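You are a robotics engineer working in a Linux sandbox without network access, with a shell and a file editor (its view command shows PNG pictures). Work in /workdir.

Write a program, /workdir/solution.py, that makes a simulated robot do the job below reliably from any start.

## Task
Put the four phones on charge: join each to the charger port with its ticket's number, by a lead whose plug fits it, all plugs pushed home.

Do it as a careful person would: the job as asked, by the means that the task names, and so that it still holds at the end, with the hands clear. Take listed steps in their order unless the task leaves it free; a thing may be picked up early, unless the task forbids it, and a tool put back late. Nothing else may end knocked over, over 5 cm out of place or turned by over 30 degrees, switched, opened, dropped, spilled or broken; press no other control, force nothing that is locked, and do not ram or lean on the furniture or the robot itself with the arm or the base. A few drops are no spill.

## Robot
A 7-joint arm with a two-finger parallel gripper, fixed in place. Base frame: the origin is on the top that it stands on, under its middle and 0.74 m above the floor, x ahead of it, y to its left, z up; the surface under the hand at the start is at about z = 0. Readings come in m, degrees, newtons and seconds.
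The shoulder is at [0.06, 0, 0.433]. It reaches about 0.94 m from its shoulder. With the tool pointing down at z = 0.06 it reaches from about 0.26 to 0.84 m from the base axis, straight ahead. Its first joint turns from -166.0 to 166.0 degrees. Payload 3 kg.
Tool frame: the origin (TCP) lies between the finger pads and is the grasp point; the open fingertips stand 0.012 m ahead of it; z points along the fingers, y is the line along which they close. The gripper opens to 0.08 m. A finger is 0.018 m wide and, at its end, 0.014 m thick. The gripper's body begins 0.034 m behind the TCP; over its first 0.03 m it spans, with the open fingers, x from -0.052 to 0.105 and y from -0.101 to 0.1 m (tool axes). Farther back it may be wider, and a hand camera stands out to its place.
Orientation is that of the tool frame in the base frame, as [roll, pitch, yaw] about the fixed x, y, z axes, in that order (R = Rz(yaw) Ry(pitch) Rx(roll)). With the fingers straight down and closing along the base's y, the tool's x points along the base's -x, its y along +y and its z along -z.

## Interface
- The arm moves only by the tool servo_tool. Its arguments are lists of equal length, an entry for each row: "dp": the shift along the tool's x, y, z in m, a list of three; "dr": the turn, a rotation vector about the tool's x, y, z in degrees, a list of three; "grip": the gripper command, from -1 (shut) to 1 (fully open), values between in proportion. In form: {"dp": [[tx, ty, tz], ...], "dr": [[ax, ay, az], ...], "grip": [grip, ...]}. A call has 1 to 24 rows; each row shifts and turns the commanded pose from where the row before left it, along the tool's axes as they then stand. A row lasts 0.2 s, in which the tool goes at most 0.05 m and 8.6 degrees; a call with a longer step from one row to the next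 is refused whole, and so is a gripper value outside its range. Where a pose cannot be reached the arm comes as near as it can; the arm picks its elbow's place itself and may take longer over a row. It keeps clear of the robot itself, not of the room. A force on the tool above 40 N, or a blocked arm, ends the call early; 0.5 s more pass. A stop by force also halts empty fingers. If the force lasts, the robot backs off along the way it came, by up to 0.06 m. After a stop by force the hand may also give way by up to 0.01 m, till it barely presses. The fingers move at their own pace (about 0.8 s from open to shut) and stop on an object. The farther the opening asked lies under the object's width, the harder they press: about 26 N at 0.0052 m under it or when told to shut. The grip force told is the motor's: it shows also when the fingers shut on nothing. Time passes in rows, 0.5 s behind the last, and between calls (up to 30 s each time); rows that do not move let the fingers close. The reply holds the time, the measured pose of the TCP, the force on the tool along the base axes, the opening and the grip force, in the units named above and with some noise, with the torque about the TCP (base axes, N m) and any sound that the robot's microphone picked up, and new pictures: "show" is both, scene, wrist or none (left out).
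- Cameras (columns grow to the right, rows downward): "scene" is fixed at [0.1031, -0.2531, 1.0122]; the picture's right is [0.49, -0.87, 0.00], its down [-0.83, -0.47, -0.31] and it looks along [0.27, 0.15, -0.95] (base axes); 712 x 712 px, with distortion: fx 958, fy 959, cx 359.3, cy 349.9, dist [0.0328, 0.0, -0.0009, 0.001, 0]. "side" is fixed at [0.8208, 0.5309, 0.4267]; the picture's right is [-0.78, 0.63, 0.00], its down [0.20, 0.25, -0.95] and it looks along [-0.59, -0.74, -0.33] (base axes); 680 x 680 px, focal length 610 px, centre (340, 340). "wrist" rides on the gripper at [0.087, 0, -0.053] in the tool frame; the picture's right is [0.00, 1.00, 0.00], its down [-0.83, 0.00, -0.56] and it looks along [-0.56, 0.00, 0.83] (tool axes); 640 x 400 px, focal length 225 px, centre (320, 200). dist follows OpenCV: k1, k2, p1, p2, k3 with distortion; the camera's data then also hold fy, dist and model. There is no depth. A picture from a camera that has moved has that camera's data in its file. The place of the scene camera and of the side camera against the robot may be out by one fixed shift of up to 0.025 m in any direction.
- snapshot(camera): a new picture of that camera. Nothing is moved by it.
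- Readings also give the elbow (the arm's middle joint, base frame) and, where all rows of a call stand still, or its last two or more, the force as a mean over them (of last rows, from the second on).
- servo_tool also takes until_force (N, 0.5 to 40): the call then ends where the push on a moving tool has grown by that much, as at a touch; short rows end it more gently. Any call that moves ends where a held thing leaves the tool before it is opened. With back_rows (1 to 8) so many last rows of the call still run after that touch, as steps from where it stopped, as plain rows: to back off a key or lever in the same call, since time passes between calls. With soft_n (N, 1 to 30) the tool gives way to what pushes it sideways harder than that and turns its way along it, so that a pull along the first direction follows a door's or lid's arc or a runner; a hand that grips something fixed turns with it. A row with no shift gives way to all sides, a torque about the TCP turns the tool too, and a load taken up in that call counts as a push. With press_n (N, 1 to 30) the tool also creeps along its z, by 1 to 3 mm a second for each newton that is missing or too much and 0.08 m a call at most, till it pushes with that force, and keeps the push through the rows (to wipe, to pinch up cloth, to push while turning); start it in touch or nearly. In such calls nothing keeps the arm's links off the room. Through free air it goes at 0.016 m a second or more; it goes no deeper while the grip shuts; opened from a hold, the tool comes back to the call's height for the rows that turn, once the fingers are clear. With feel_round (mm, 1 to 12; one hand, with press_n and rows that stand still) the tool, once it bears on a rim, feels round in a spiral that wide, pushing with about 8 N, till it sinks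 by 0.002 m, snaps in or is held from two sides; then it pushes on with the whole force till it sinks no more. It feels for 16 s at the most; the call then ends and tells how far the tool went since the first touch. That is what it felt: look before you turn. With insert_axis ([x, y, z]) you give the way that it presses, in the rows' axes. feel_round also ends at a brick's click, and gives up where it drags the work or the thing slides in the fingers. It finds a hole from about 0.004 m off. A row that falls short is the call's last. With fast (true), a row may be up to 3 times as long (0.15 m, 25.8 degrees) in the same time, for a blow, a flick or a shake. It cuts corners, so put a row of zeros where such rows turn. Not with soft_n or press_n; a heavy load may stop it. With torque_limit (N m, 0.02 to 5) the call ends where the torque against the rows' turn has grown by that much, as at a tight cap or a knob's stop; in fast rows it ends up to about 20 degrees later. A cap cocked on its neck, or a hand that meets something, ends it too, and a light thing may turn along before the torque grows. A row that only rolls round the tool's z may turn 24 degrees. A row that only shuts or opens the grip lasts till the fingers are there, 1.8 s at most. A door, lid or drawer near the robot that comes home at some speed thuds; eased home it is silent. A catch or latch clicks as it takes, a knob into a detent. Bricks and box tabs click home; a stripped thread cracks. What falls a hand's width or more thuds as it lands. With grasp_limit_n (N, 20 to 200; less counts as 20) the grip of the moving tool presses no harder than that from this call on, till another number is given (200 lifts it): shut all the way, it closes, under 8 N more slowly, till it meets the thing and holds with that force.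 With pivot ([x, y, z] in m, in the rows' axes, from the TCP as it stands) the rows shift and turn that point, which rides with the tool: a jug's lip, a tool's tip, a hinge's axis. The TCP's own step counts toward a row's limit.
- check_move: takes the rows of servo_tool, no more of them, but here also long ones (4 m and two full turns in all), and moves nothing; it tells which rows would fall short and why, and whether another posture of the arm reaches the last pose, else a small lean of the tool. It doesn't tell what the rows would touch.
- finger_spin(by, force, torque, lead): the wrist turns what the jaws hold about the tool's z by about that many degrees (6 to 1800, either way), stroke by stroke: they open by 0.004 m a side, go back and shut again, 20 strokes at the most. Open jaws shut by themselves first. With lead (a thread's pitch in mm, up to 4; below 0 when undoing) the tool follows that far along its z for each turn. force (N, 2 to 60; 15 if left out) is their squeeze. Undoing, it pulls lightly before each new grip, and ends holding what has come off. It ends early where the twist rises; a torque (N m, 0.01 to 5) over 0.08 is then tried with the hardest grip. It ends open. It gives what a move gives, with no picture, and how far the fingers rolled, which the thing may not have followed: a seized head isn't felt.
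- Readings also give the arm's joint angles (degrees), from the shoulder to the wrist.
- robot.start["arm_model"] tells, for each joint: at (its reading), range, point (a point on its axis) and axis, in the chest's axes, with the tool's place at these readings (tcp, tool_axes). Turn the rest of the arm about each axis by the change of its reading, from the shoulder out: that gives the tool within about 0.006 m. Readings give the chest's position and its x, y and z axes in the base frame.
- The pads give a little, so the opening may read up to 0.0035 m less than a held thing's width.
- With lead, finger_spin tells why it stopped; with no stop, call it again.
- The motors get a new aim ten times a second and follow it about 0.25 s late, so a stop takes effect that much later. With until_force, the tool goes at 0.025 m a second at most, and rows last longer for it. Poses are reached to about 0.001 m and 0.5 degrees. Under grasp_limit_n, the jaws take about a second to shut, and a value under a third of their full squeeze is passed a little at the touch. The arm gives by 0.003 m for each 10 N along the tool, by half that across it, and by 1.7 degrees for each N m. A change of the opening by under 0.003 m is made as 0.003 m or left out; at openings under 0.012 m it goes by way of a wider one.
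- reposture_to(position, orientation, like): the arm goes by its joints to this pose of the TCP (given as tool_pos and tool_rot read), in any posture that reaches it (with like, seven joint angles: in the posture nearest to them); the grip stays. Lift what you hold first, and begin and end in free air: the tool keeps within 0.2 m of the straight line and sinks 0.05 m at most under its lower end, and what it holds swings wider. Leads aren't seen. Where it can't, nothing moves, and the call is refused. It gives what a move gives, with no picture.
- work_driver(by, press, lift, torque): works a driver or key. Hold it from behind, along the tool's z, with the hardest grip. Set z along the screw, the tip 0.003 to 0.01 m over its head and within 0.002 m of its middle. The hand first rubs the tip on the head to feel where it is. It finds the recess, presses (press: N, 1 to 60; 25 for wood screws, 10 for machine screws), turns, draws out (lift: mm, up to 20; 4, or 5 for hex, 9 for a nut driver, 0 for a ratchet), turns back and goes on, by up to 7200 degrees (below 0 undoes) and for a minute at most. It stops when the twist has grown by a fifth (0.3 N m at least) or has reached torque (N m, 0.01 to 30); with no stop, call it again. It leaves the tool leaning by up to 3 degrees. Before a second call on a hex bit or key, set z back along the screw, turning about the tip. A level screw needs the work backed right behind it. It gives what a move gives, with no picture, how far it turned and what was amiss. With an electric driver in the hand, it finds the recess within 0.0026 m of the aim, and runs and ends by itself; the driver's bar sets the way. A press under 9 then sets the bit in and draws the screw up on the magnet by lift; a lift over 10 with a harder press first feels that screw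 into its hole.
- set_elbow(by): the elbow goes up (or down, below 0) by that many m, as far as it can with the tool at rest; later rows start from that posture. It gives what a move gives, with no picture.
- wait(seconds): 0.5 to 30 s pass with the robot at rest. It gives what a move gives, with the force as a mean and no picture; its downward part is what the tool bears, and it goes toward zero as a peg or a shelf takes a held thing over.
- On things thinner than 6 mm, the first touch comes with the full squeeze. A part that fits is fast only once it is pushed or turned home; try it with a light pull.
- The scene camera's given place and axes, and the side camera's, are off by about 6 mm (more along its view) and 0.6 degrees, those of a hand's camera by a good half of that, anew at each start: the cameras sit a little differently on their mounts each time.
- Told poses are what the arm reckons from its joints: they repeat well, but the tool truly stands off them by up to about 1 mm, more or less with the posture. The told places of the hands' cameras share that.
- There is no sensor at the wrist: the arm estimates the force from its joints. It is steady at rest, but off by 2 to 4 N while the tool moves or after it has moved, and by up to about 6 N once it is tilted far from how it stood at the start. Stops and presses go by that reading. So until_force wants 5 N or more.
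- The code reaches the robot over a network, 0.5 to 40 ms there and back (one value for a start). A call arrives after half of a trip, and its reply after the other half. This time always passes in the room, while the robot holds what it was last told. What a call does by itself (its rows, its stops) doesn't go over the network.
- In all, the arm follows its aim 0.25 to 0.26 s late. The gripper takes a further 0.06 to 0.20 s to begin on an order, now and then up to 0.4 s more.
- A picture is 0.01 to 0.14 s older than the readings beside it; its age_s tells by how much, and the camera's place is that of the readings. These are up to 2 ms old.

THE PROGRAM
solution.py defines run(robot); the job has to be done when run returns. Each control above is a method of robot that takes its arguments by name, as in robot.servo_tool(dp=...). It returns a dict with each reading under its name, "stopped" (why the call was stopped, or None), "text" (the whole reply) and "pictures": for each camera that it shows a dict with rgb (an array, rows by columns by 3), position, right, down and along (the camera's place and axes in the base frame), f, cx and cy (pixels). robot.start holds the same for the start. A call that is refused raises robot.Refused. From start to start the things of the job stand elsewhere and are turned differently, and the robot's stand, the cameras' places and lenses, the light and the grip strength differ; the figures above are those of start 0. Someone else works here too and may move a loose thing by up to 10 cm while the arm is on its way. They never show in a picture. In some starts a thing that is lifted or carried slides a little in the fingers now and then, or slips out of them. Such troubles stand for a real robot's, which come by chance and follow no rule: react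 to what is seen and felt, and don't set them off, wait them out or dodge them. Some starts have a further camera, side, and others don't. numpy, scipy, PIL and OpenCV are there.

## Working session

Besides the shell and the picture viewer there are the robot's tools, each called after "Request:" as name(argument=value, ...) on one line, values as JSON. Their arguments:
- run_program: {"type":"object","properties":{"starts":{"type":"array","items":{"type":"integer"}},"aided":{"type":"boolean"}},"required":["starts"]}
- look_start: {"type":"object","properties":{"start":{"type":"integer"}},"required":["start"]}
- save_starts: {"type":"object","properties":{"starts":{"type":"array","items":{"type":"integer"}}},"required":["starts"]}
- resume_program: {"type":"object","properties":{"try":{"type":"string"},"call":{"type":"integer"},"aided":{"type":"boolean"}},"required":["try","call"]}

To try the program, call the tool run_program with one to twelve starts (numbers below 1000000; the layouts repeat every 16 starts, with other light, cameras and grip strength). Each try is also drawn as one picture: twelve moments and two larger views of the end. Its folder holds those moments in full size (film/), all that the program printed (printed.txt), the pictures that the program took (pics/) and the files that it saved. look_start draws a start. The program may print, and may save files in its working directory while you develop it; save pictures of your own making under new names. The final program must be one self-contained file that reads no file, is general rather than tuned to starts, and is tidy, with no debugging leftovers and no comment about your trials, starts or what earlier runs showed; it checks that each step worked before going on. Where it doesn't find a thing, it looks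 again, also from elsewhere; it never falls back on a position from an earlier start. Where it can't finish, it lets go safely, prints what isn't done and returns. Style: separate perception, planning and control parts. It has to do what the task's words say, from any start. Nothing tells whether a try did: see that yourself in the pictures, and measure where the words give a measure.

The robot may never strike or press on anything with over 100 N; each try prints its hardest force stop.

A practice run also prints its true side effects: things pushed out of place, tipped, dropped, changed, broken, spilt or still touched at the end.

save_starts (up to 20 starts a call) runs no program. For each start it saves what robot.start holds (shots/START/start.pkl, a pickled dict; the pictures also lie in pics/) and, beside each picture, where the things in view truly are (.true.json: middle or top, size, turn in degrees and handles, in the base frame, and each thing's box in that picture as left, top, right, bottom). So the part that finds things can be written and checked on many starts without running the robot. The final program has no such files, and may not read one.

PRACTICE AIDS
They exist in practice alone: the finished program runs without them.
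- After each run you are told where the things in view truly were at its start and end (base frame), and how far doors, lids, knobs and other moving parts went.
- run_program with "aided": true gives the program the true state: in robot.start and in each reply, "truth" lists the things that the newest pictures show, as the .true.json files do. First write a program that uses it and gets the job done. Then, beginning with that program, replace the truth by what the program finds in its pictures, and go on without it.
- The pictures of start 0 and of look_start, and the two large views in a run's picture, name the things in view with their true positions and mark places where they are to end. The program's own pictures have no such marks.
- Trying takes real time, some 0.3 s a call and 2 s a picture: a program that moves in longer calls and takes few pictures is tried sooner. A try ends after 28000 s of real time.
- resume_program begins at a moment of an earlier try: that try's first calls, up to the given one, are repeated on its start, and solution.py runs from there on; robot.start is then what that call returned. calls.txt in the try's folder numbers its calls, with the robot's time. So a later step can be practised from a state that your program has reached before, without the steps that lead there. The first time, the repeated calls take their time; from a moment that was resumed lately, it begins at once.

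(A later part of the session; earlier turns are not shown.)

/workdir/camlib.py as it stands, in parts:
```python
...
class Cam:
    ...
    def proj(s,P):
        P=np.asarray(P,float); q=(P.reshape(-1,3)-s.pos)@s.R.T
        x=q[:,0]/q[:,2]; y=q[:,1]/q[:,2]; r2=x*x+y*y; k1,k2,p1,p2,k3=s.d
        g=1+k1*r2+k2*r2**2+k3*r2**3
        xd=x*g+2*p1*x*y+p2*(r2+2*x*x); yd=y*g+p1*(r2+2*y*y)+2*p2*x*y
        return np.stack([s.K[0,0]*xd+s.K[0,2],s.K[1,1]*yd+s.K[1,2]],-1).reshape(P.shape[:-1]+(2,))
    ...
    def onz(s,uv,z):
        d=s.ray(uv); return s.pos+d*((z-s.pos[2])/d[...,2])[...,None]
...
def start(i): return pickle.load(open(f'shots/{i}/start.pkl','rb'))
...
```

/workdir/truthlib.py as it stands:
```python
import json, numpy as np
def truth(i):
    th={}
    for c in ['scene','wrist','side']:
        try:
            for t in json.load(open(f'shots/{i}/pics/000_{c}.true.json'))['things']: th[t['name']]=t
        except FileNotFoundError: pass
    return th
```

```bash
cd /workdir; cat > xbase.py <<'E'
import numpy as np, pickle, time
from scipy.spatial.transform import Rotation as Rot
np.set_printoptions(precision=4,suppress=True,linewidth=150)
def rot(axis,deg): return Rot.from_rotvec(np.array(axis,float)/np.linalg.norm(axis)*np.radians(deg)).as_matrix()
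def hand(ahead_deg,lean=0,roll=0):
    """tool x toward ahead_deg; hand leaning back by lean; rolled about the ahead axis"""
    a=np.array([np.cos(np.radians(ahead_deg)),np.sin(np.radians(ahead_deg)),0]);z=np.array([0,0,-1.])
    R=np.stack([a,np.cross(z,a),z],1)
    return rot(a,roll)@R@rot([0,1,0],lean)
class X:
    def __init__(s,robot):
        s.r=robot;s.last=robot.start;s.grip=1.0;s.log=[]
    @property
    def p(s): return np.array(s.last['tool_pos'],float)
    @property
    def R(s): return Rot.from_euler('xyz',s.last['tool_rot'],degrees=True).as_matrix()
    def rows(s,p,R,step=0.04,turn=8.0,p0=None,R0=None):
        p0=s.p if p0 is None else p0;R0=s.R if R0 is None else R0
        rv=Rot.from_matrix(R0.T@R).as_rotvec()
        n=int(max(1,np.ceil(np.linalg.norm(p-p0)/step),np.ceil(np.degrees(np.linalg.norm(rv))/turn)))
        dp=[];dr=[]
        for i in range(n):
            Ri=R0@Rot.from_rotvec(rv*i/n).as_matrix()
            dp.append((Ri.T@(p-p0)/n).tolist());dr.append(np.degrees(rv/n).tolist())
        return dp,dr
    def servo(s,dp,dr,tag='',**k):
        s.last=s.r.servo_tool(dp=dp,dr=dr,grip=[s.grip]*len(dp),**k);s.note(tag);return s.last
    def note(s,tag):
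        l=s.last
        print(tag,'t',l['time'],l['tool_pos'],l['tool_rot'],'F',l['wrist_force'],'T',l['wrist_torque'],'w',l['gripper_width'],l['finger_force'],'q',l.get('joint angles'),'STOP' if l['stopped'] else '',l['stopped'] or '')
        known=('time','tool_pos','tool_rot','wrist_','gripper_w','finger_f','joint a','elbow','chest')
        ex=[x for x in l['text'].split('\n') if not x.startswith(known)]
        if ex: print('     |',' / '.join(ex))
        s.log.append((tag,l))
    def go(s,p,R=None,tag='',step=0.04,turn=8.0,**k):
        p=np.array(p,float);R=s.R if R is None else R
        dp,dr=s.rows(p,R,step,turn)
        while len(dp)>24:
            s.servo(dp[:24],dr[:24],tag+'..');dp,dr=dp[24:],dr[24:]
        r=s.servo(dp,dr,tag,**k)
        print('     err',(s.p-p)*1000,np.degrees(Rot.from_matrix(R.T@s.R).as_rotvec()))
        return r
    def setgrip(s,w,tag='grip',**k):
        s.grip=float(np.clip(w/0.04-1,-1,1));return s.servo([[0,0,0]],[[0,0,0]],tag,**k)
    def snap(s,cam='wrist',tag='snap'):
        r=s.r.snapshot(camera=cam);s.log.append((tag,r));return r
    def check(s,p,R,tag=''):
        dp,dr=s.rows(np.array(p,float),R,0.05,8.5)
        if len(dp)>24: dp,dr=s.rows(np.array(p,float),R,0.1,20)
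        r=s.r.check_move(dp=dp,dr=dr,grip=[s.grip]*len(dp));print('CHECK',tag,r['text']);return r
    def save(s): pickle.dump(s.log,open('log.pkl','wb'))
E
cat > x1.py <<'E'
def run(robot):
    x=X(robot)
    try:
        x.go([0.44,0.25,0.25],hand(-90,35),'over',show='both')
        print(x.last.keys()); print(x.last['text'])
        r=x.snap('wrist'); print(r.keys(), r['text'])
        x.go([0.44,0.16,0.12],hand(-90,35),'top',show='wrist')
        for xx in [0.44,0.6,0.30]:
            x.go([xx,0.25,0.06],hand(-90,50),'front',show='wrist')
            x.go([xx,0.19,0.05],hand(-90,50),'front2',show='wrist')
            x.go([xx,0.22,0.045],hand(-90,65),'front3',show='wrist')
        for px,py in [(0.662,0.235),(0.717,0.229),(0.537,0.25),(0.481,0.248),(0.316,0.196)]:
            x.go([px,py+0.03,0.04],hand(-90,35),'plug',show='wrist')
        x.go([0.44,0.3,0.1],hand(-90,35),'up')
        x.setgrip(0.012,show='both')
        x.snap('side')
        x.setgrip(0.0,show='wrist')
        for xx in [0.28,0.243,0.22,0.193]:
            for lean in [0,30,50]:
                x.check([xx,0.155,0.04],hand(-90,lean),f'{xx} {lean}')
        for roll in [20,30,-30]:
            x.check([0.193,0.155,0.04],hand(-90,25,roll),f'roll {roll}')
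    finally: x.save()
E
cat xbase.py x1.py > solution.py
```

```text
(no output)
```

Request:
run_program(starts=[4], aided=true)

```text
start 4: the program ran to its end; ended at 27 s after 36 calls; force stops 0; side effects: none; picture: runs/002_start4/film.png
truly, at the start (base frame, m): black charging lead middle [0.697, 0.353, 0.002]; black wide plug middle [0.662, 0.235, 0.004], turned 176.0 degrees; black round plug middle [0.717, 0.229, 0.004], turned 176.0 degrees; white charging lead middle [0.508, 0.368, 0.002]; white wide plug middle [0.481, 0.248, 0.004], turned -179.0 degrees; white flat plug middle [0.537, 0.25, 0.004], turned -179.0 degrees; grey charging lead middle [0.324, 0.321, 0.002]; grey wide plug middle [0.371, 0.207, 0.004], turned -171.0 degrees; grey round plug middle [0.316, 0.196, 0.004], turned -171.0 degrees; orange charging lead middle [0.194, 0.396, 0.002]; orange wide plug middle [0.256, 0.29, 0.004], turned -163.0 degrees; orange flat plug middle [0.202, 0.274, 0.004], turned -163.0 degrees; blue customer phone middle [0.558, 0.079, 0.035], turned 180.0 degrees; black customer phone middle [0.637, 0.066, 0.035], turned 180.0 degrees; red customer phone middle [0.322, 0.079, 0.035], turned 180.0 degrees; white customer phone middle [0.243, 0.066, 0.035], turned 180.0 degrees
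truly, at the end (base frame, m): black charging lead middle [0.697, 0.353, 0.002]; black wide plug middle [0.662, 0.235, 0.004], turned 176.0 degrees; black round plug middle [0.717, 0.229, 0.004], turned 176.0 degrees; white charging lead middle [0.508, 0.368, 0.002]; white wide plug middle [0.481, 0.248, 0.004], turned -179.0 degrees; white flat plug middle [0.537, 0.25, 0.004], turned -179.0 degrees; grey charging lead middle [0.324, 0.321, 0.002]; grey wide plug middle [0.371, 0.207, 0.004], turned -171.0 degrees; grey round plug middle [0.316, 0.196, 0.004], turned -171.0 degrees; orange charging lead middle [0.194, 0.396, 0.002]; orange wide plug middle [0.256, 0.29, 0.004], turned -163.0 degrees; orange flat plug middle [0.202, 0.274, 0.004], turned -163.0 degrees; blue customer phone middle [0.558, 0.079, 0.035], turned 180.0 degrees; red customer phone middle [0.322, 0.079, 0.035], turned 180.0 degrees; black customer phone middle [0.637, 0.066, 0.035], turned 180.0 degrees; white customer phone middle [0.243, 0.066, 0.035], turned 180.0 degrees
rom here; it does with the tool turned by [-11.0, 11.0, 0.0] degrees about the base axes)
CHECK 0.243 30 would fall short: row 6 (row 6: the arm would meet the robot's body; short by 0.01 m and 0.0 degrees; no clear posture reaches the last pose from here; it does with the tool turned by [-11.0, 9.0, -5.0] degrees about the base axes)
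CHECK 0.243 50 would fall short: row 6 (row 6: the arm would meet the robot's body; short by 0.011 m and 1.0 degrees; no clear posture reaches the last pose from here; it does with the tool turned by [-11.0, 7.0, -8.0] degrees about the base axes)
CHECK 0.22 0 would fall short: row 6 (row 6: the arm would meet the robot's body; short by 0.037 m and 5.0 degrees; no clear posture reaches the last pose from here; it does with the tool turned by [0.0, 30.0, 0.0] degrees about the base axes)
CHECK 0.22 30 would fall short: row 6 (row 6: the arm would meet the robot's body; short by 0.038 m and 1.0 degrees; no clear posture reaches the last pose from here; it does with the tool turned by [0.0, 26.0, -15.0] degrees about the base axes)
CHECK 0.22 50 would fall short: row 6 (row 6: the arm would meet the robot's body; short by 0.037 m and 2.0 degrees; no clear posture reaches the last pose from here; it does with the tool turned by [0.0, 19.0, -23.0] degrees about the base axes)
CHECK 0.193 0 would fall short: row 5, 6 (row 5: the arm would meet the robot's body; short by 0.02 m and 2.0 degrees; no clear posture reaches the last pose from here; it does with the tool turned by [0.0, 30.0, 0.0] degrees about the base axes)
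CHECK 0.193 30 would fall short: row 5, 6 (row 5: the arm would meet the robot's body; short by 0.018 m and 0.0 degrees; no clear posture reaches the last pose from here)
CHECK 0.193 50 would fall short: row 5, 6 (row 5: the arm would meet the robot's body; short by 0.018 m and 1.0 degrees; no clear posture reaches the last pose from here)
CHECK roll 20 would fall short: row 5, 6 (row 5: the arm would meet the robot's body; short by 0.034 m and 3.0 degrees; no clear posture reaches the last pose from here)
CHECK roll 30 would fall short: row 5, 6 (row 5: the arm would meet the robot's body; short by 0.037 m and 4.0 degrees; no clear posture reaches the last pose from here)
CHECK roll -30 would fall short: row 6 (row 6: the arm would meet the robot's body; short by 0.017 m and 2.0 degrees; no clear posture reaches the last pose from here; it does with the tool turned by [-3.0, 14.0, -6.0] degrees about the base axes)
```

```bash
cd /workdir; ls runs/* runs/002_start4/*/ | head -80; cut -c1-260 runs/002_start4/printed.txt | head -85
```

```text
runs/002_start4:
calls.txt
film
film.png
log.pkl
pics
printed.txt
solution.py

runs/002_start4/film/:
00_0s.png
01_3s.png
02_3s.png
03_9s.png
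04_9s.png
05_14s.png
06_14s.png
07_20s.png
08_20s.png
09_25s.png
10_25s.png
11_27s.png

runs/002_start4/pics/:
000_scene.json
000_scene.png
000_side.json
000_side.png
000_wrist.json
000_wrist.png
001_scene.json
001_scene.png
001_wrist.json
001_wrist.png
002_wrist.json
002_wrist.png
003_wrist.json
003_wrist.png
004_wrist.json
004_wrist.png
005_wrist.json
005_wrist.png
006_wrist.json
006_wrist.png
007_wrist.json
007_wrist.png
009_wrist.json
009_wrist.png
010_wrist.json
010_wrist.png
011_wrist.json
011_wrist.png
012_wrist.json
012_wrist.png
014_wrist.json
014_wrist.png
015_wrist.json
015_wrist.png
016_wrist.json
016_wrist.png
017_wrist.json
017_wrist.png
019_wrist.json
019_wrist.png
020_wrist.json
020_wrist.png
022_scene.json
022_scene.png
022_wrist.json
022_wrist.png
023_side.json
023_side.png
024_wrist.json
024_wrist.png
over t 3.0 [0.44, 0.2506, 0.2492] [-180.0, -34.9, -89.9] F [-1.2, 0.5, 0.2] T [0.19, -0.06, -0.07] w 0.08 0.0 q [32.6, 14.5, 9.9, 128.5, -30.2, 66.1, -27.9]  
     | joints allow a turn about the tool's z of: [150.0, -180.0]
     err [ 0.   0.6 -0.8] [ 0.0573 -0.1    -0.082 ]
dict_keys(['stopped', 'text', 'time', 'tool_pos', 'tool_rot', 'wrist_force', 'wrist_torque', 'gripper_width', 'finger_force', 'joint angles', 'elbow', "joints allow a turn about the tool's z of", 'chest position', 'chest axes', 'truth', 'pictures'])
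time: 3.0
tool_pos: [0.44, 0.2506, 0.2492]
tool_rot: [-180.0, -34.9, -89.9]
wrist_force: [-1.2, 0.5, 0.2]
wrist_torque: [0.19, -0.06, -0.07]
gripper_width: 0.08
finger_force: 0.0
joint angles: [32.6, 14.5, 9.9, 128.5, -30.2, 66.1, -27.9]
elbow: [0.1848, 0.0968, 0.719]
joints allow a turn about the tool's z of: [150.0, -180.0]
chest position: [0.0001, 0.0, 0.4331]
chest axes: [[1.0, 0.0, 0.0], [0.0, 1.0, 0.0], [0.0, 0.0, 1.0]]
dict_keys(['stopped', 'text', 'taken', 'truth', 'pictures']) taken
top t 4.4 [0.4396, 0.1597, 0.1204] [-179.9, -34.9, -90.2] F [-0.8, 0.4, 0.3] T [-0.01, 0.03, -0.08] w 0.08 0.1 q [28.4, 26.5, 2.6, 136.2, -44.2, 46.7, -19.7]  
     | joints allow a turn about the tool's z of: [210.0, -200.0]
     err [-0.4 -0.3  0.4] [-0.0146 -0.0999  0.164 ]
front t 5.5 [0.4409, 0.2501, 0.0606] [-179.9, -50.2, -90.2] F [-1.2, 2.1, 0.4] T [0.06, -0.08, -0.01] w 0.08 0.0 q [40.1, 47.5, 4.8, 111.3, -39.9, 68.2, -13.9]  
     | joints allow a turn about the tool's z of: [190.0, -210.0]
     err [0.9 0.1 0.6] [-0.0534  0.2001  0.1281]
front2 t 6.4 [0.4396, 0.1888, 0.0487] [-179.9, -50.1, -90.2] F [-0.9, 2.4, 0.6] T [-0.02, 0.21, -0.1] w 0.08 0.1 q [37.2, 45.5, 1.9, 119.2, -44.4, 61.4, -12.6]  
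     | joints allow a turn about the tool's z of: [190.0, -210.0]
     err [-0.4 -1.2 -1.3] [-0.0533  0.1001  0.1283]
front3 t 7.4 [0.4405, 0.2202, 0.0453] [179.1, -64.7, -89.2] F [-2.4, 0.7, 0.1] T [0.05, -0.04, 0.04] w 0.08 0.0 q [44.3, 55.7, 1.7, 104.2, -40.8, 80.6, -13.7]  
     | joints allow a turn about the tool's z of: [180.0, -210.0]
     err [0.5 0.2 0.3] [-0.1758 -0.2973 -0.3423]
front t 9.1 [0.5998, 0.2504, 0.0613] [-179.9, -50.4, -90.1] F [-1.2, 1.5, 0.1] T [-0.06, -0.01, 0.09] w 0.08 0.1 q [35.6, 61.7, 0.6, 81.4, -40.4, 76.4, -29.6]  
     | joints allow a turn about the tool's z of: [190.0, -190.0]
     err [-0.2  0.4  1.3] [0.0232 0.4001 0.0637]
front2 t 10.0 [0.5994, 0.19, 0.0496] [-179.7, -49.6, -90.0] F [-1.2, 1.7, 0.9] T [0.19, 0.22, 0.13] w 0.08 0.1 q [32.1, 58.0, -1.4, 91.3, -43.5, 68.3, -28.5]  
     | joints allow a turn about the tool's z of: [190.0, -190.0]
     err [-0.6  0.  -0.4] [ 0.3   -0.4    0.001]
front3 t 10.9 [0.6009, 0.221, 0.0453] [179.4, -64.8, -89.6] F [-1.4, 0.0, 0.7] T [0.07, 0.09, 0.06] w 0.08 0.0 q [39.6, 71.0, -3.8, 71.8, -42.7, 88.2, -30.5]  
     | joints allow a turn about the tool's z of: [180.0, -180.0]
     err [0.9 1.  0.3] [-0.2378 -0.1991 -0.1707]
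front t 13.2 [0.299, 0.2489, 0.0584] [-179.3, -50.2, -90.5] F [-1.2, 0.8, 0.3] T [0.28, -0.01, -0.11] w 0.08 0.1 q [45.7, 41.2, 10.2, 128.2, -36.8, 63.0, -1.0]  
     | joints allow a turn about the tool's z of: [190.0, -220.0]
     err [-1.  -1.1 -1.6] [0.3164 0.202  0.3195]
front2 t 14.2 [0.3002, 0.1902, 0.05] [179.9, -50.0, -90.0] F [-2.1, 1.8, 0.3] T [0.06, 0.15, -0.01] w 0.08 0.0 q [43.0, 39.4, 7.0, 136.0, -41.8, 56.5, 0.0]  
     | joints allow a turn about the tool's z of: [190.0, -220.0]
     err [0.2 0.2 0. ] [-0.1  0.  -0. ]
front3 t 15.2 [0.3, 0.2202, 0.0451] [179.4, -65.0, -89.4] F [-2.5, 1.2, 0.9] T [0.09, -0.1, -0.03] w 0.08 0.0 q [49.3, 49.7, 7.7, 120.8, -35.8, 76.3, -1.3]  
     | joints allow a turn about the tool's z of: [180.0, -230.0]
     err [0.  0.2 0.1] [-0.0562  0.0013 -0.2536]
plug t 17.8 [0.6628, 0.2641, 0.0397] [179.8, -35.4, -89.9] F [-1.1, 1.5, -0.2] T [0.03, 0.01, 0.07] w 0.08 0.0 q [28.4, 67.0, 3.5, 71.5, -36.5, 66.8, -37.4]  
     | joints allow a turn about the tool's z of: [180.0, -180.0]
     err [ 0.8 -0.9 -0.3] [-0.1424  0.4001 -0.081 ]
plug t 18.7 [0.717, 0.2601, 0.0415] [179.9, -34.9, -90.0] F [-1.9, 1.8, 0.4] T [-0.07, -0.09, 0.17] w 0.08 0.1 q [27.4, 77.9, 2.9, 50.3, -34.5, 73.9, -45.1]  
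     | joints allow a turn about the tool's z of: [170.0, -170.0]
     err [0.  1.1 1.5] [-0.1    -0.1    -0.0001]
plug t 20.3 [0.5355, 0.2796, 0.0387] [-179.6, -34.8, -89.9] F [-0.2, 2.1, -0.5] T [-0.1, 0.02, -0.11] w 0.08 0.0 q [32.9, 52.9, 4.8, 100.1, -38.7, 56.5, -23.4]  
     | joints allow a turn about the tool's z of: [190.0, -190.0]
     err [-1.5 -0.4 -1.3] [ 0.4572 -0.2003 -0.0813]
plug t 21.2 [0.4815, 0.2774, 0.0398] [-179.8, -35.2, -90.3] F [-0.8, 0.8, -0.1] T [-0.04, 0.02, -0.03] w 0.08 0.2 q [34.6, 48.6, 5.7, 109.3, -39.2, 54.0, -18.1]  
     | joints allow a turn about the tool's z of: [200.0, -200.0]
     err [ 0.5 -0.6 -0.2] [0.0275 0.2004 0.2451]
plug t 22.8 [0.3161, 0.2269, 0.0406] [-180.0, -34.8, -90.2] F [-0.6, 0.7, -0.9] T [0.22, 0.07, 0.14] w 0.08 0.1 q [39.4, 37.3, 7.0, 137.7, -44.3, 41.5, -1.0]  
     | joints allow a turn about the tool's z of: [190.0, -220.0]
     err [0.1 0.9 0.6] [-0.1144 -0.2     0.164 ]
up t 24.1 [0.4401, 0.2999, 0.0992] [179.4, -34.9, -89.4] F [-1.6, 0.0, -0.2] T [-0.03, -0.14, -0.05] w 0.08 0.0 q [35.7, 38.8, 9.5, 116.6, -35.9, 57.8, -17.5]  
     | joints allow a turn about the tool's z of: [200.0, -200.0]
     err [ 0.1 -0.1 -0.8] [-0.2563 -0.0974 -0.4923]
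grip t 25.4 [0.4405, 0.3003, 0.1] [179.6, -34.8, -89.5] F [-1.3, 0.1, 0.4] T [0.07, -0.01, 0.0] w 0.0124 0.0 q [35.8, 38.6, 9.4, 116.6, -36.0, 57.7, -17.4]  
     | mean force: [-1.3, 0.1, 0.4] / joints allow a turn about the tool's z of: [200.0, -200.0]
grip t 26.4 [0.4405, 0.3003, 0.0999] [179.6, -34.8, -89.5] F [-1.3, 0.1, 0.4] T [0.06, 0.0, -0.01] w 0.0 20.0 q [35.8, 38.7, 9.4, 116.6, -36.0, 57.7, -17.4]  
     | mean force: [-1.28, 0.1, 0.39] / joints allow a turn about the tool's z of: [200.0, -200.0]
CHECK 0.28 0 every row is in reach
CHECK 0.28 30 every row is in reach
CHECK 0.28 50 every row is in reach
CHECK 0.243 0 would fall short: row 6 (row 6: the arm would meet the robot's body; short by 0.009 m and 1.0 degrees; no clear posture reaches the last pose from here; it does with the tool turned by [-11.0, 11.0, 0.0] degrees about the base axes)
CHECK 0.243 30 would fall short: row 6 (row 6: the arm would meet the robot's body; short by 0.01 m and 0.0 degrees; no clear posture reaches the last pose from here; it does with the tool turned by [-11.0, 9.0, -5.0] degrees about the base axes)
CHECK 0.243 50 would fall short: row 6 (row 6: the arm would meet the robot's body; short by 0.011 m and 1.0 degrees; no clear posture reaches the last pose from here; it does with the tool turned by [-11.0, 7.0, -8.0] degrees about the base axes)
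CHECK 0.22 0 would fall short: row 6 (row 6: the arm would meet the robot's body; short by 0.037 m and 5.0 degrees; no clear posture reaches the last pose from here; it does with the tool turned by [0.0, 30.0, 0.0] degrees about the base axes)
CHECK 0.22 30 would fall short: row 6 (row 6: the arm would meet the robot's body; short by 0.038 m and 1.0 degrees; no clear posture reaches the last pose from here; it does with the tool turned by [0.0, 26.0, -15.0] degrees about the base axes)
CHECK 0.22 50 would fall short: row 6 (row 6: the arm would meet the robot's body; short by 0.037 m and 2.0 degrees; no clear posture reaches the last pose from here; it does with the tool turned by [0.0, 19.0, -23.0] degrees about the base axes)
CHECK 0.193 0 would fall short: row 5, 6 (row 5: the arm would meet the robot's body; short by 0.02 m and 2.0 degrees; no clear posture reaches the last pose from here; it does with the tool turned by [0.0, 30.0, 0.0] degrees about the base axes)
CHECK 0.193 30 would fall short: row 5, 6 (row 5: the arm would meet the robot's body; short by 0.018 m and 0.0 degrees; no clear posture reaches the last pose from here)
CHECK 0.193 50 would fall short: row 5, 6 (row 5: the arm would meet the robot's body; short by 0.018 m and 1.0 degrees; no clear posture reaches the last pose from here)
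CHECK roll 20 would fall short: row 5, 6 (row 5: the arm would meet the robot's body; short by 0.034 m and 3.0 degrees; no clear posture reaches the last pose from here)
CHECK roll 30 would fall short: row 5, 6 (row 5: the arm would meet the robot's body; short by 0.037 m and 4.0 degrees; no clear posture reaches the last pose from here)
CHECK roll -30 would fall short: row 6 (row 6: the arm would meet the robot's body; short by 0.017 m and 2.0 degrees; no clear posture reaches the last pose from here; it does with the tool turned by [-3.0, 14.0, -6.0] degrees about the base axes)
```

```bash
cd /workdir; cat > mont.py <<'E'
import sys,cv2,numpy as np
def mont(files,out,cols=2,scale=1,crop=None,gamma=1.0):
    ims=[]
    for f in files:
        im=cv2.imread(f) if isinstance(f,str) else f
        if crop: im=im[crop[1]:crop[3],crop[0]:crop[2]]
        if scale!=1: im=cv2.resize(im,None,fx=scale,fy=scale,interpolation=cv2.INTER_CUBIC if scale>1 else cv2.INTER_AREA)
        if gamma!=1: im=(255*(im/255.)**gamma).astype(np.uint8)
        im=im.copy()
        if isinstance(f,str): cv2.putText(im,f.split('/')[-1][:-4],(4,14),0,0.45,(0,255,255),1)
        ims.append(im)
    H=max(i.shape[0] for i in ims);W=max(i.shape[1] for i in ims)
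    ims=[np.pad(i,((0,H-i.shape[0]),(0,W-i.shape[1]),(0,0))) for i in ims]
    while len(ims)%cols: ims.append(ims[0]*0)
    cv2.imwrite(out,np.vstack([np.hstack(ims[i:i+cols]) for i in range(0,len(ims),cols)]))
E
python3 -c "
from mont import *
d='runs/002_start4/pics/'
mont([d+f'{i:03d}_wrist.png' for i in [1,3,4,5,6,9,12,14]],'dbg/a.png')"
```

```text
(no output)
```

View /workdir/dbg/a.png

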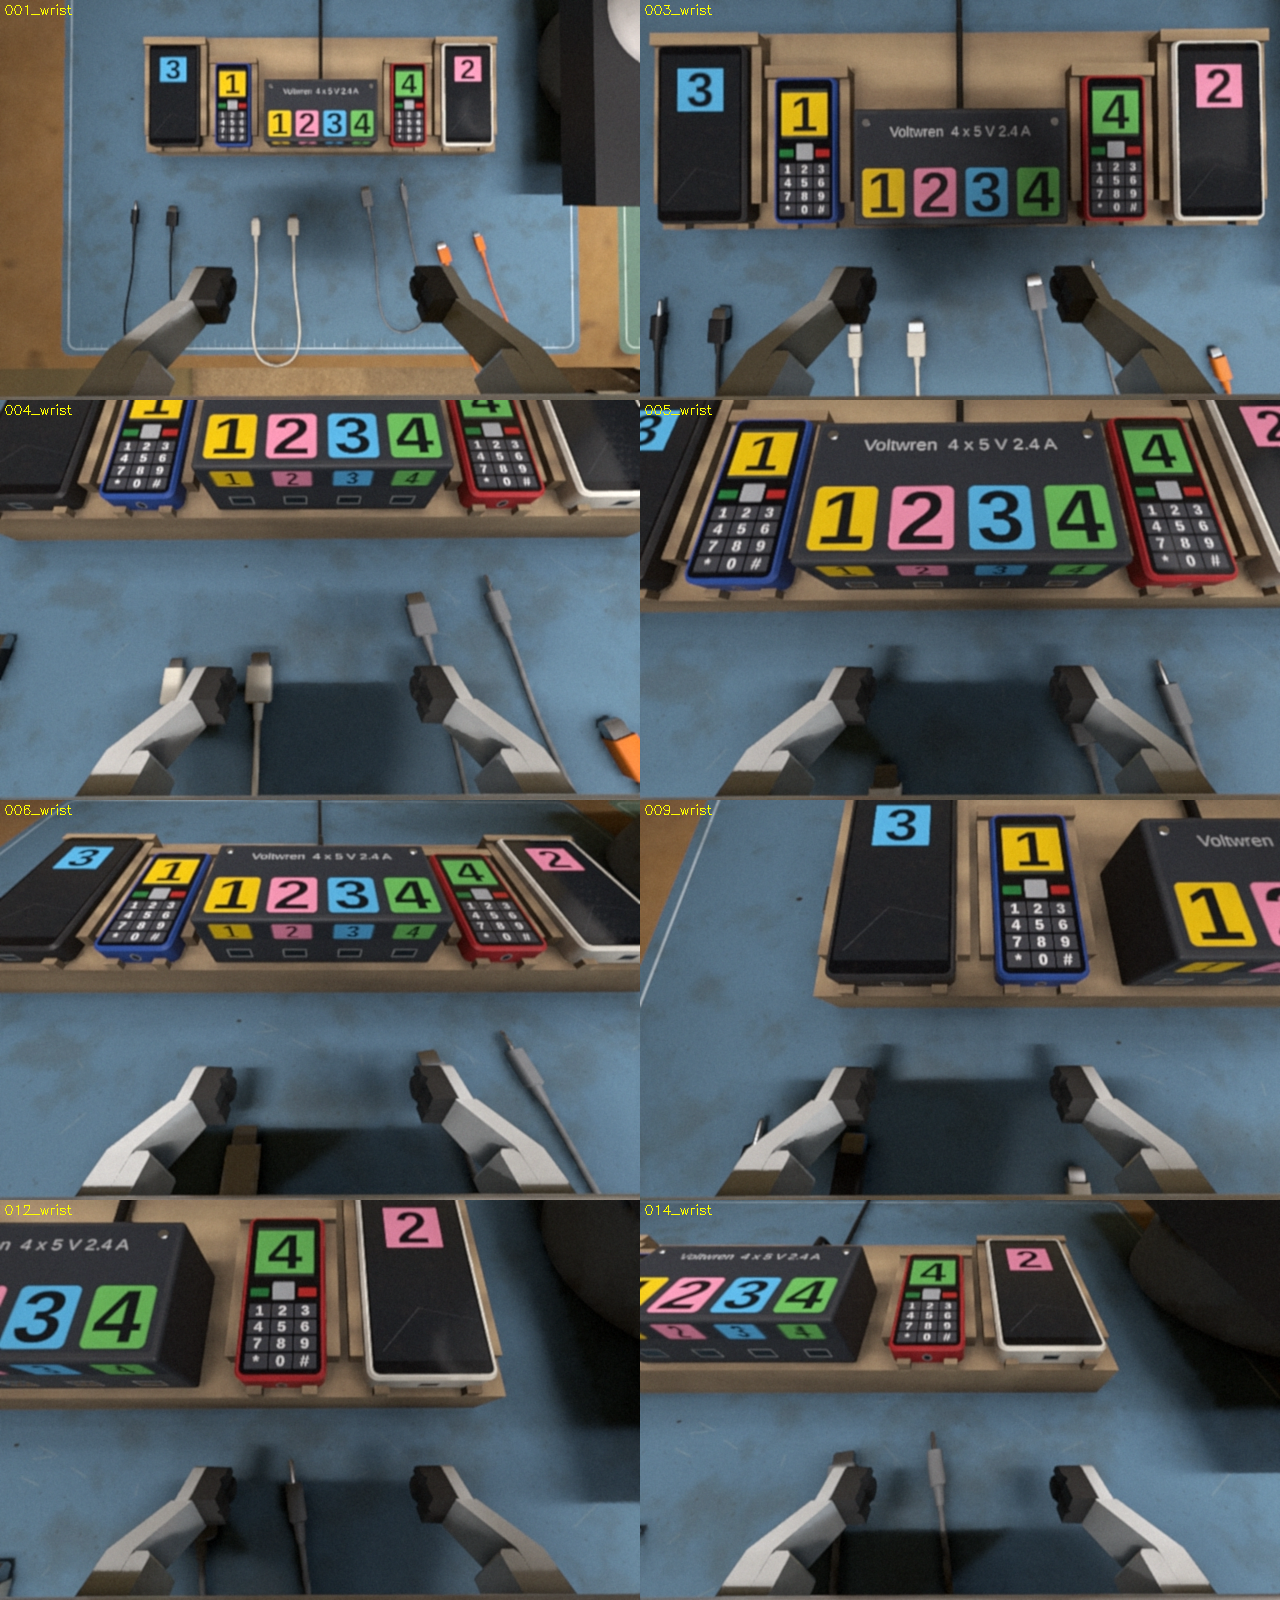

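```bash
cd /workdir; python3 -c "
from mont import *
d='runs/002_start4/pics/'
mont([d+f'{i:03d}_wrist.png' for i in [15,16,17,19,20,22,24]],'dbg/a.png',cols=4,crop=(265,160,375,350),scale=3,gamma=0.7)
a=cv2.imread('dbg/a.png')
b=cv2.imread(d+'023_side.png');print(b.shape)
cv2.imwrite('dbg/b.png',b)
"
```

```text
(680, 680, 3)
```

View /workdir/dbg/a.png

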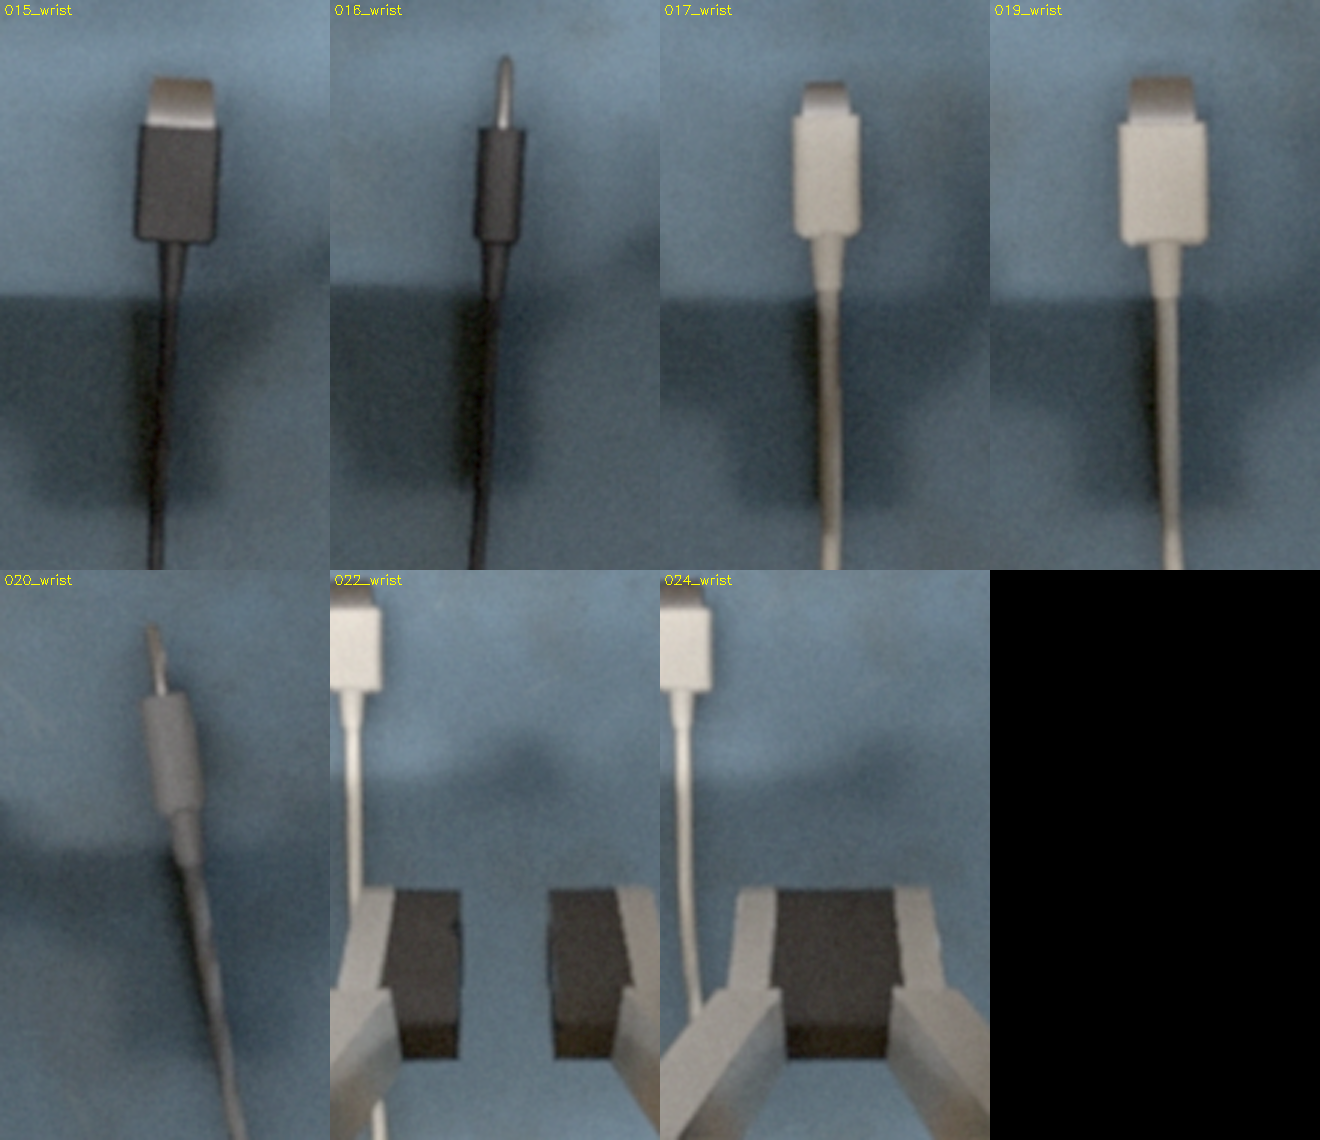

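View /workdir/dbg/b.png

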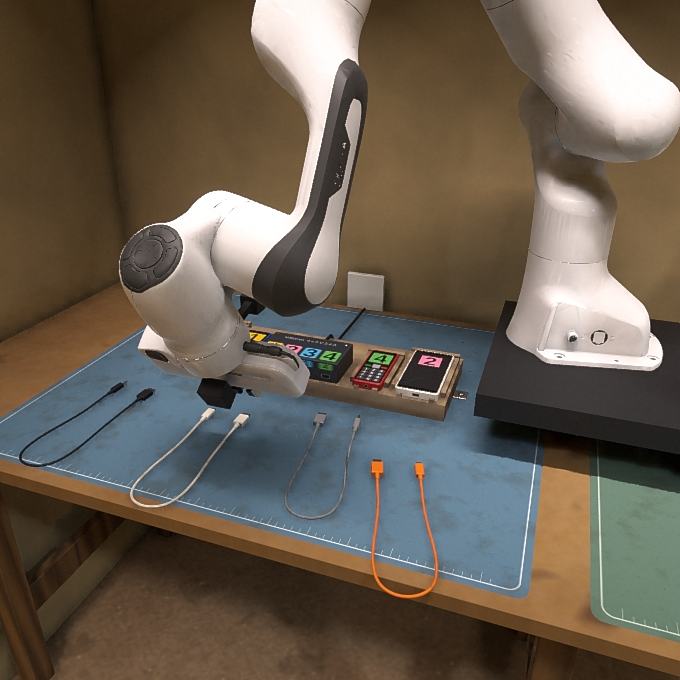

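```bash
cd /workdir
cat > ba1.py <<'E'
from camlib import *
from scipy.optimize import least_squares
from scipy.spatial.transform import Rotation as Rot
from scipy.ndimage import map_coordinates
np.set_printoptions(precision=4,suppress=True,linewidth=150)
log=pickle.load(open('runs/002_start4/log.pkl','rb'))
views=[]
for tag,l in log:
    if tag in('over','top','front','front2','front3') and 'wrist' in l.get('pictures',{}):
        views.append(Cam(l['pictures']['wrist']))
O=np.array([0.44,0.135,0])
c=views[1]
print(c.onz([(883,192)],0.066)-O if 0 else '')
for z in [0.06,0.065,0.07]:
    print(z,c.onz([(243,192),(295,192),(346,192),(398,192)],z)[:,:2]-O[:2],views[2].onz([(232,37),(292,37),(354,37),(414,37)],z)[:,:2]-O[:2])
print(c.onz([(60,90),(162,114),(475,111),(579,86)],0.042)-O)
E
python3 ba1.py
```

```text
0.06 [[ 0.0532 -0.0238]
 [ 0.0178 -0.0237]
 [-0.017  -0.0236]
 [-0.0524 -0.0234]] [[ 0.0535 -0.0285]
 [ 0.0182 -0.0283]
 [-0.0182 -0.0282]
 [-0.0535 -0.0281]]
0.065 [[ 0.0515 -0.0236]
 [ 0.0172 -0.0235]
 [-0.0164 -0.0233]
 [-0.0506 -0.0232]] [[ 0.0509 -0.0221]
 [ 0.0174 -0.022 ]
 [-0.0172 -0.0218]
 [-0.0507 -0.0217]]
0.07 [[ 0.0498 -0.0233]
 [ 0.0167 -0.0232]
 [-0.0158 -0.0231]
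 [-0.0489 -0.023 ]] [[ 0.0484 -0.0157]
 [ 0.0166 -0.0156]
 [-0.0162 -0.0155]
 [-0.048  -0.0154]]
[[ 0.1996 -0.1034  0.042 ]
 [ 0.1213 -0.0846  0.042 ]
 [-0.1178 -0.0859  0.042 ]
 [-0.1974 -0.1047  0.042 ]]
```

```bash
cd /workdir; cat >> ba1.py <<'E'
def rect(c,o,u,v,us,vs):
    U,V=np.meshgrid(us,vs);P=o+U[...,None]*np.array(u)+V[...,None]*np.array(v)
    uv=c.proj(P).astype(np.float32);return cv2.remap(c.rgb,uv[...,0],uv[...,1],cv2.INTER_CUBIC)[:,:,::-1]
g=lambda im:(255*(im/255.)**0.6).astype(np.uint8)
r=0.0002
a=rect(views[4],O+[0,-0.004,0],[-1,0,0],[0,0,-1],np.arange(-0.15,0.15,r),np.arange(-0.07,-0.02,r))
b=rect(views[10],O+[-0.16,0,0],[-1,0,0],[0,0,-1],np.arange(-0.15,0.15,r),np.arange(-0.055,-0.015,r))
b2=rect(views[7],O+[0.16,0,0],[-1,0,0],[0,0,-1],np.arange(-0.15,0.15,r),np.arange(-0.055,-0.015,r))
c=rect(views[9],O+[-0.16,0,0.042],[-1,0,0],[0,1,0],np.arange(-0.15,0.15,r),np.arange(-0.135,0.02,r))
cv2.imwrite('dbg/a.png',g(np.vstack([a,b,b2,c])))
E
python3 ba1.py >/dev/null
```

```text
(no output)
```

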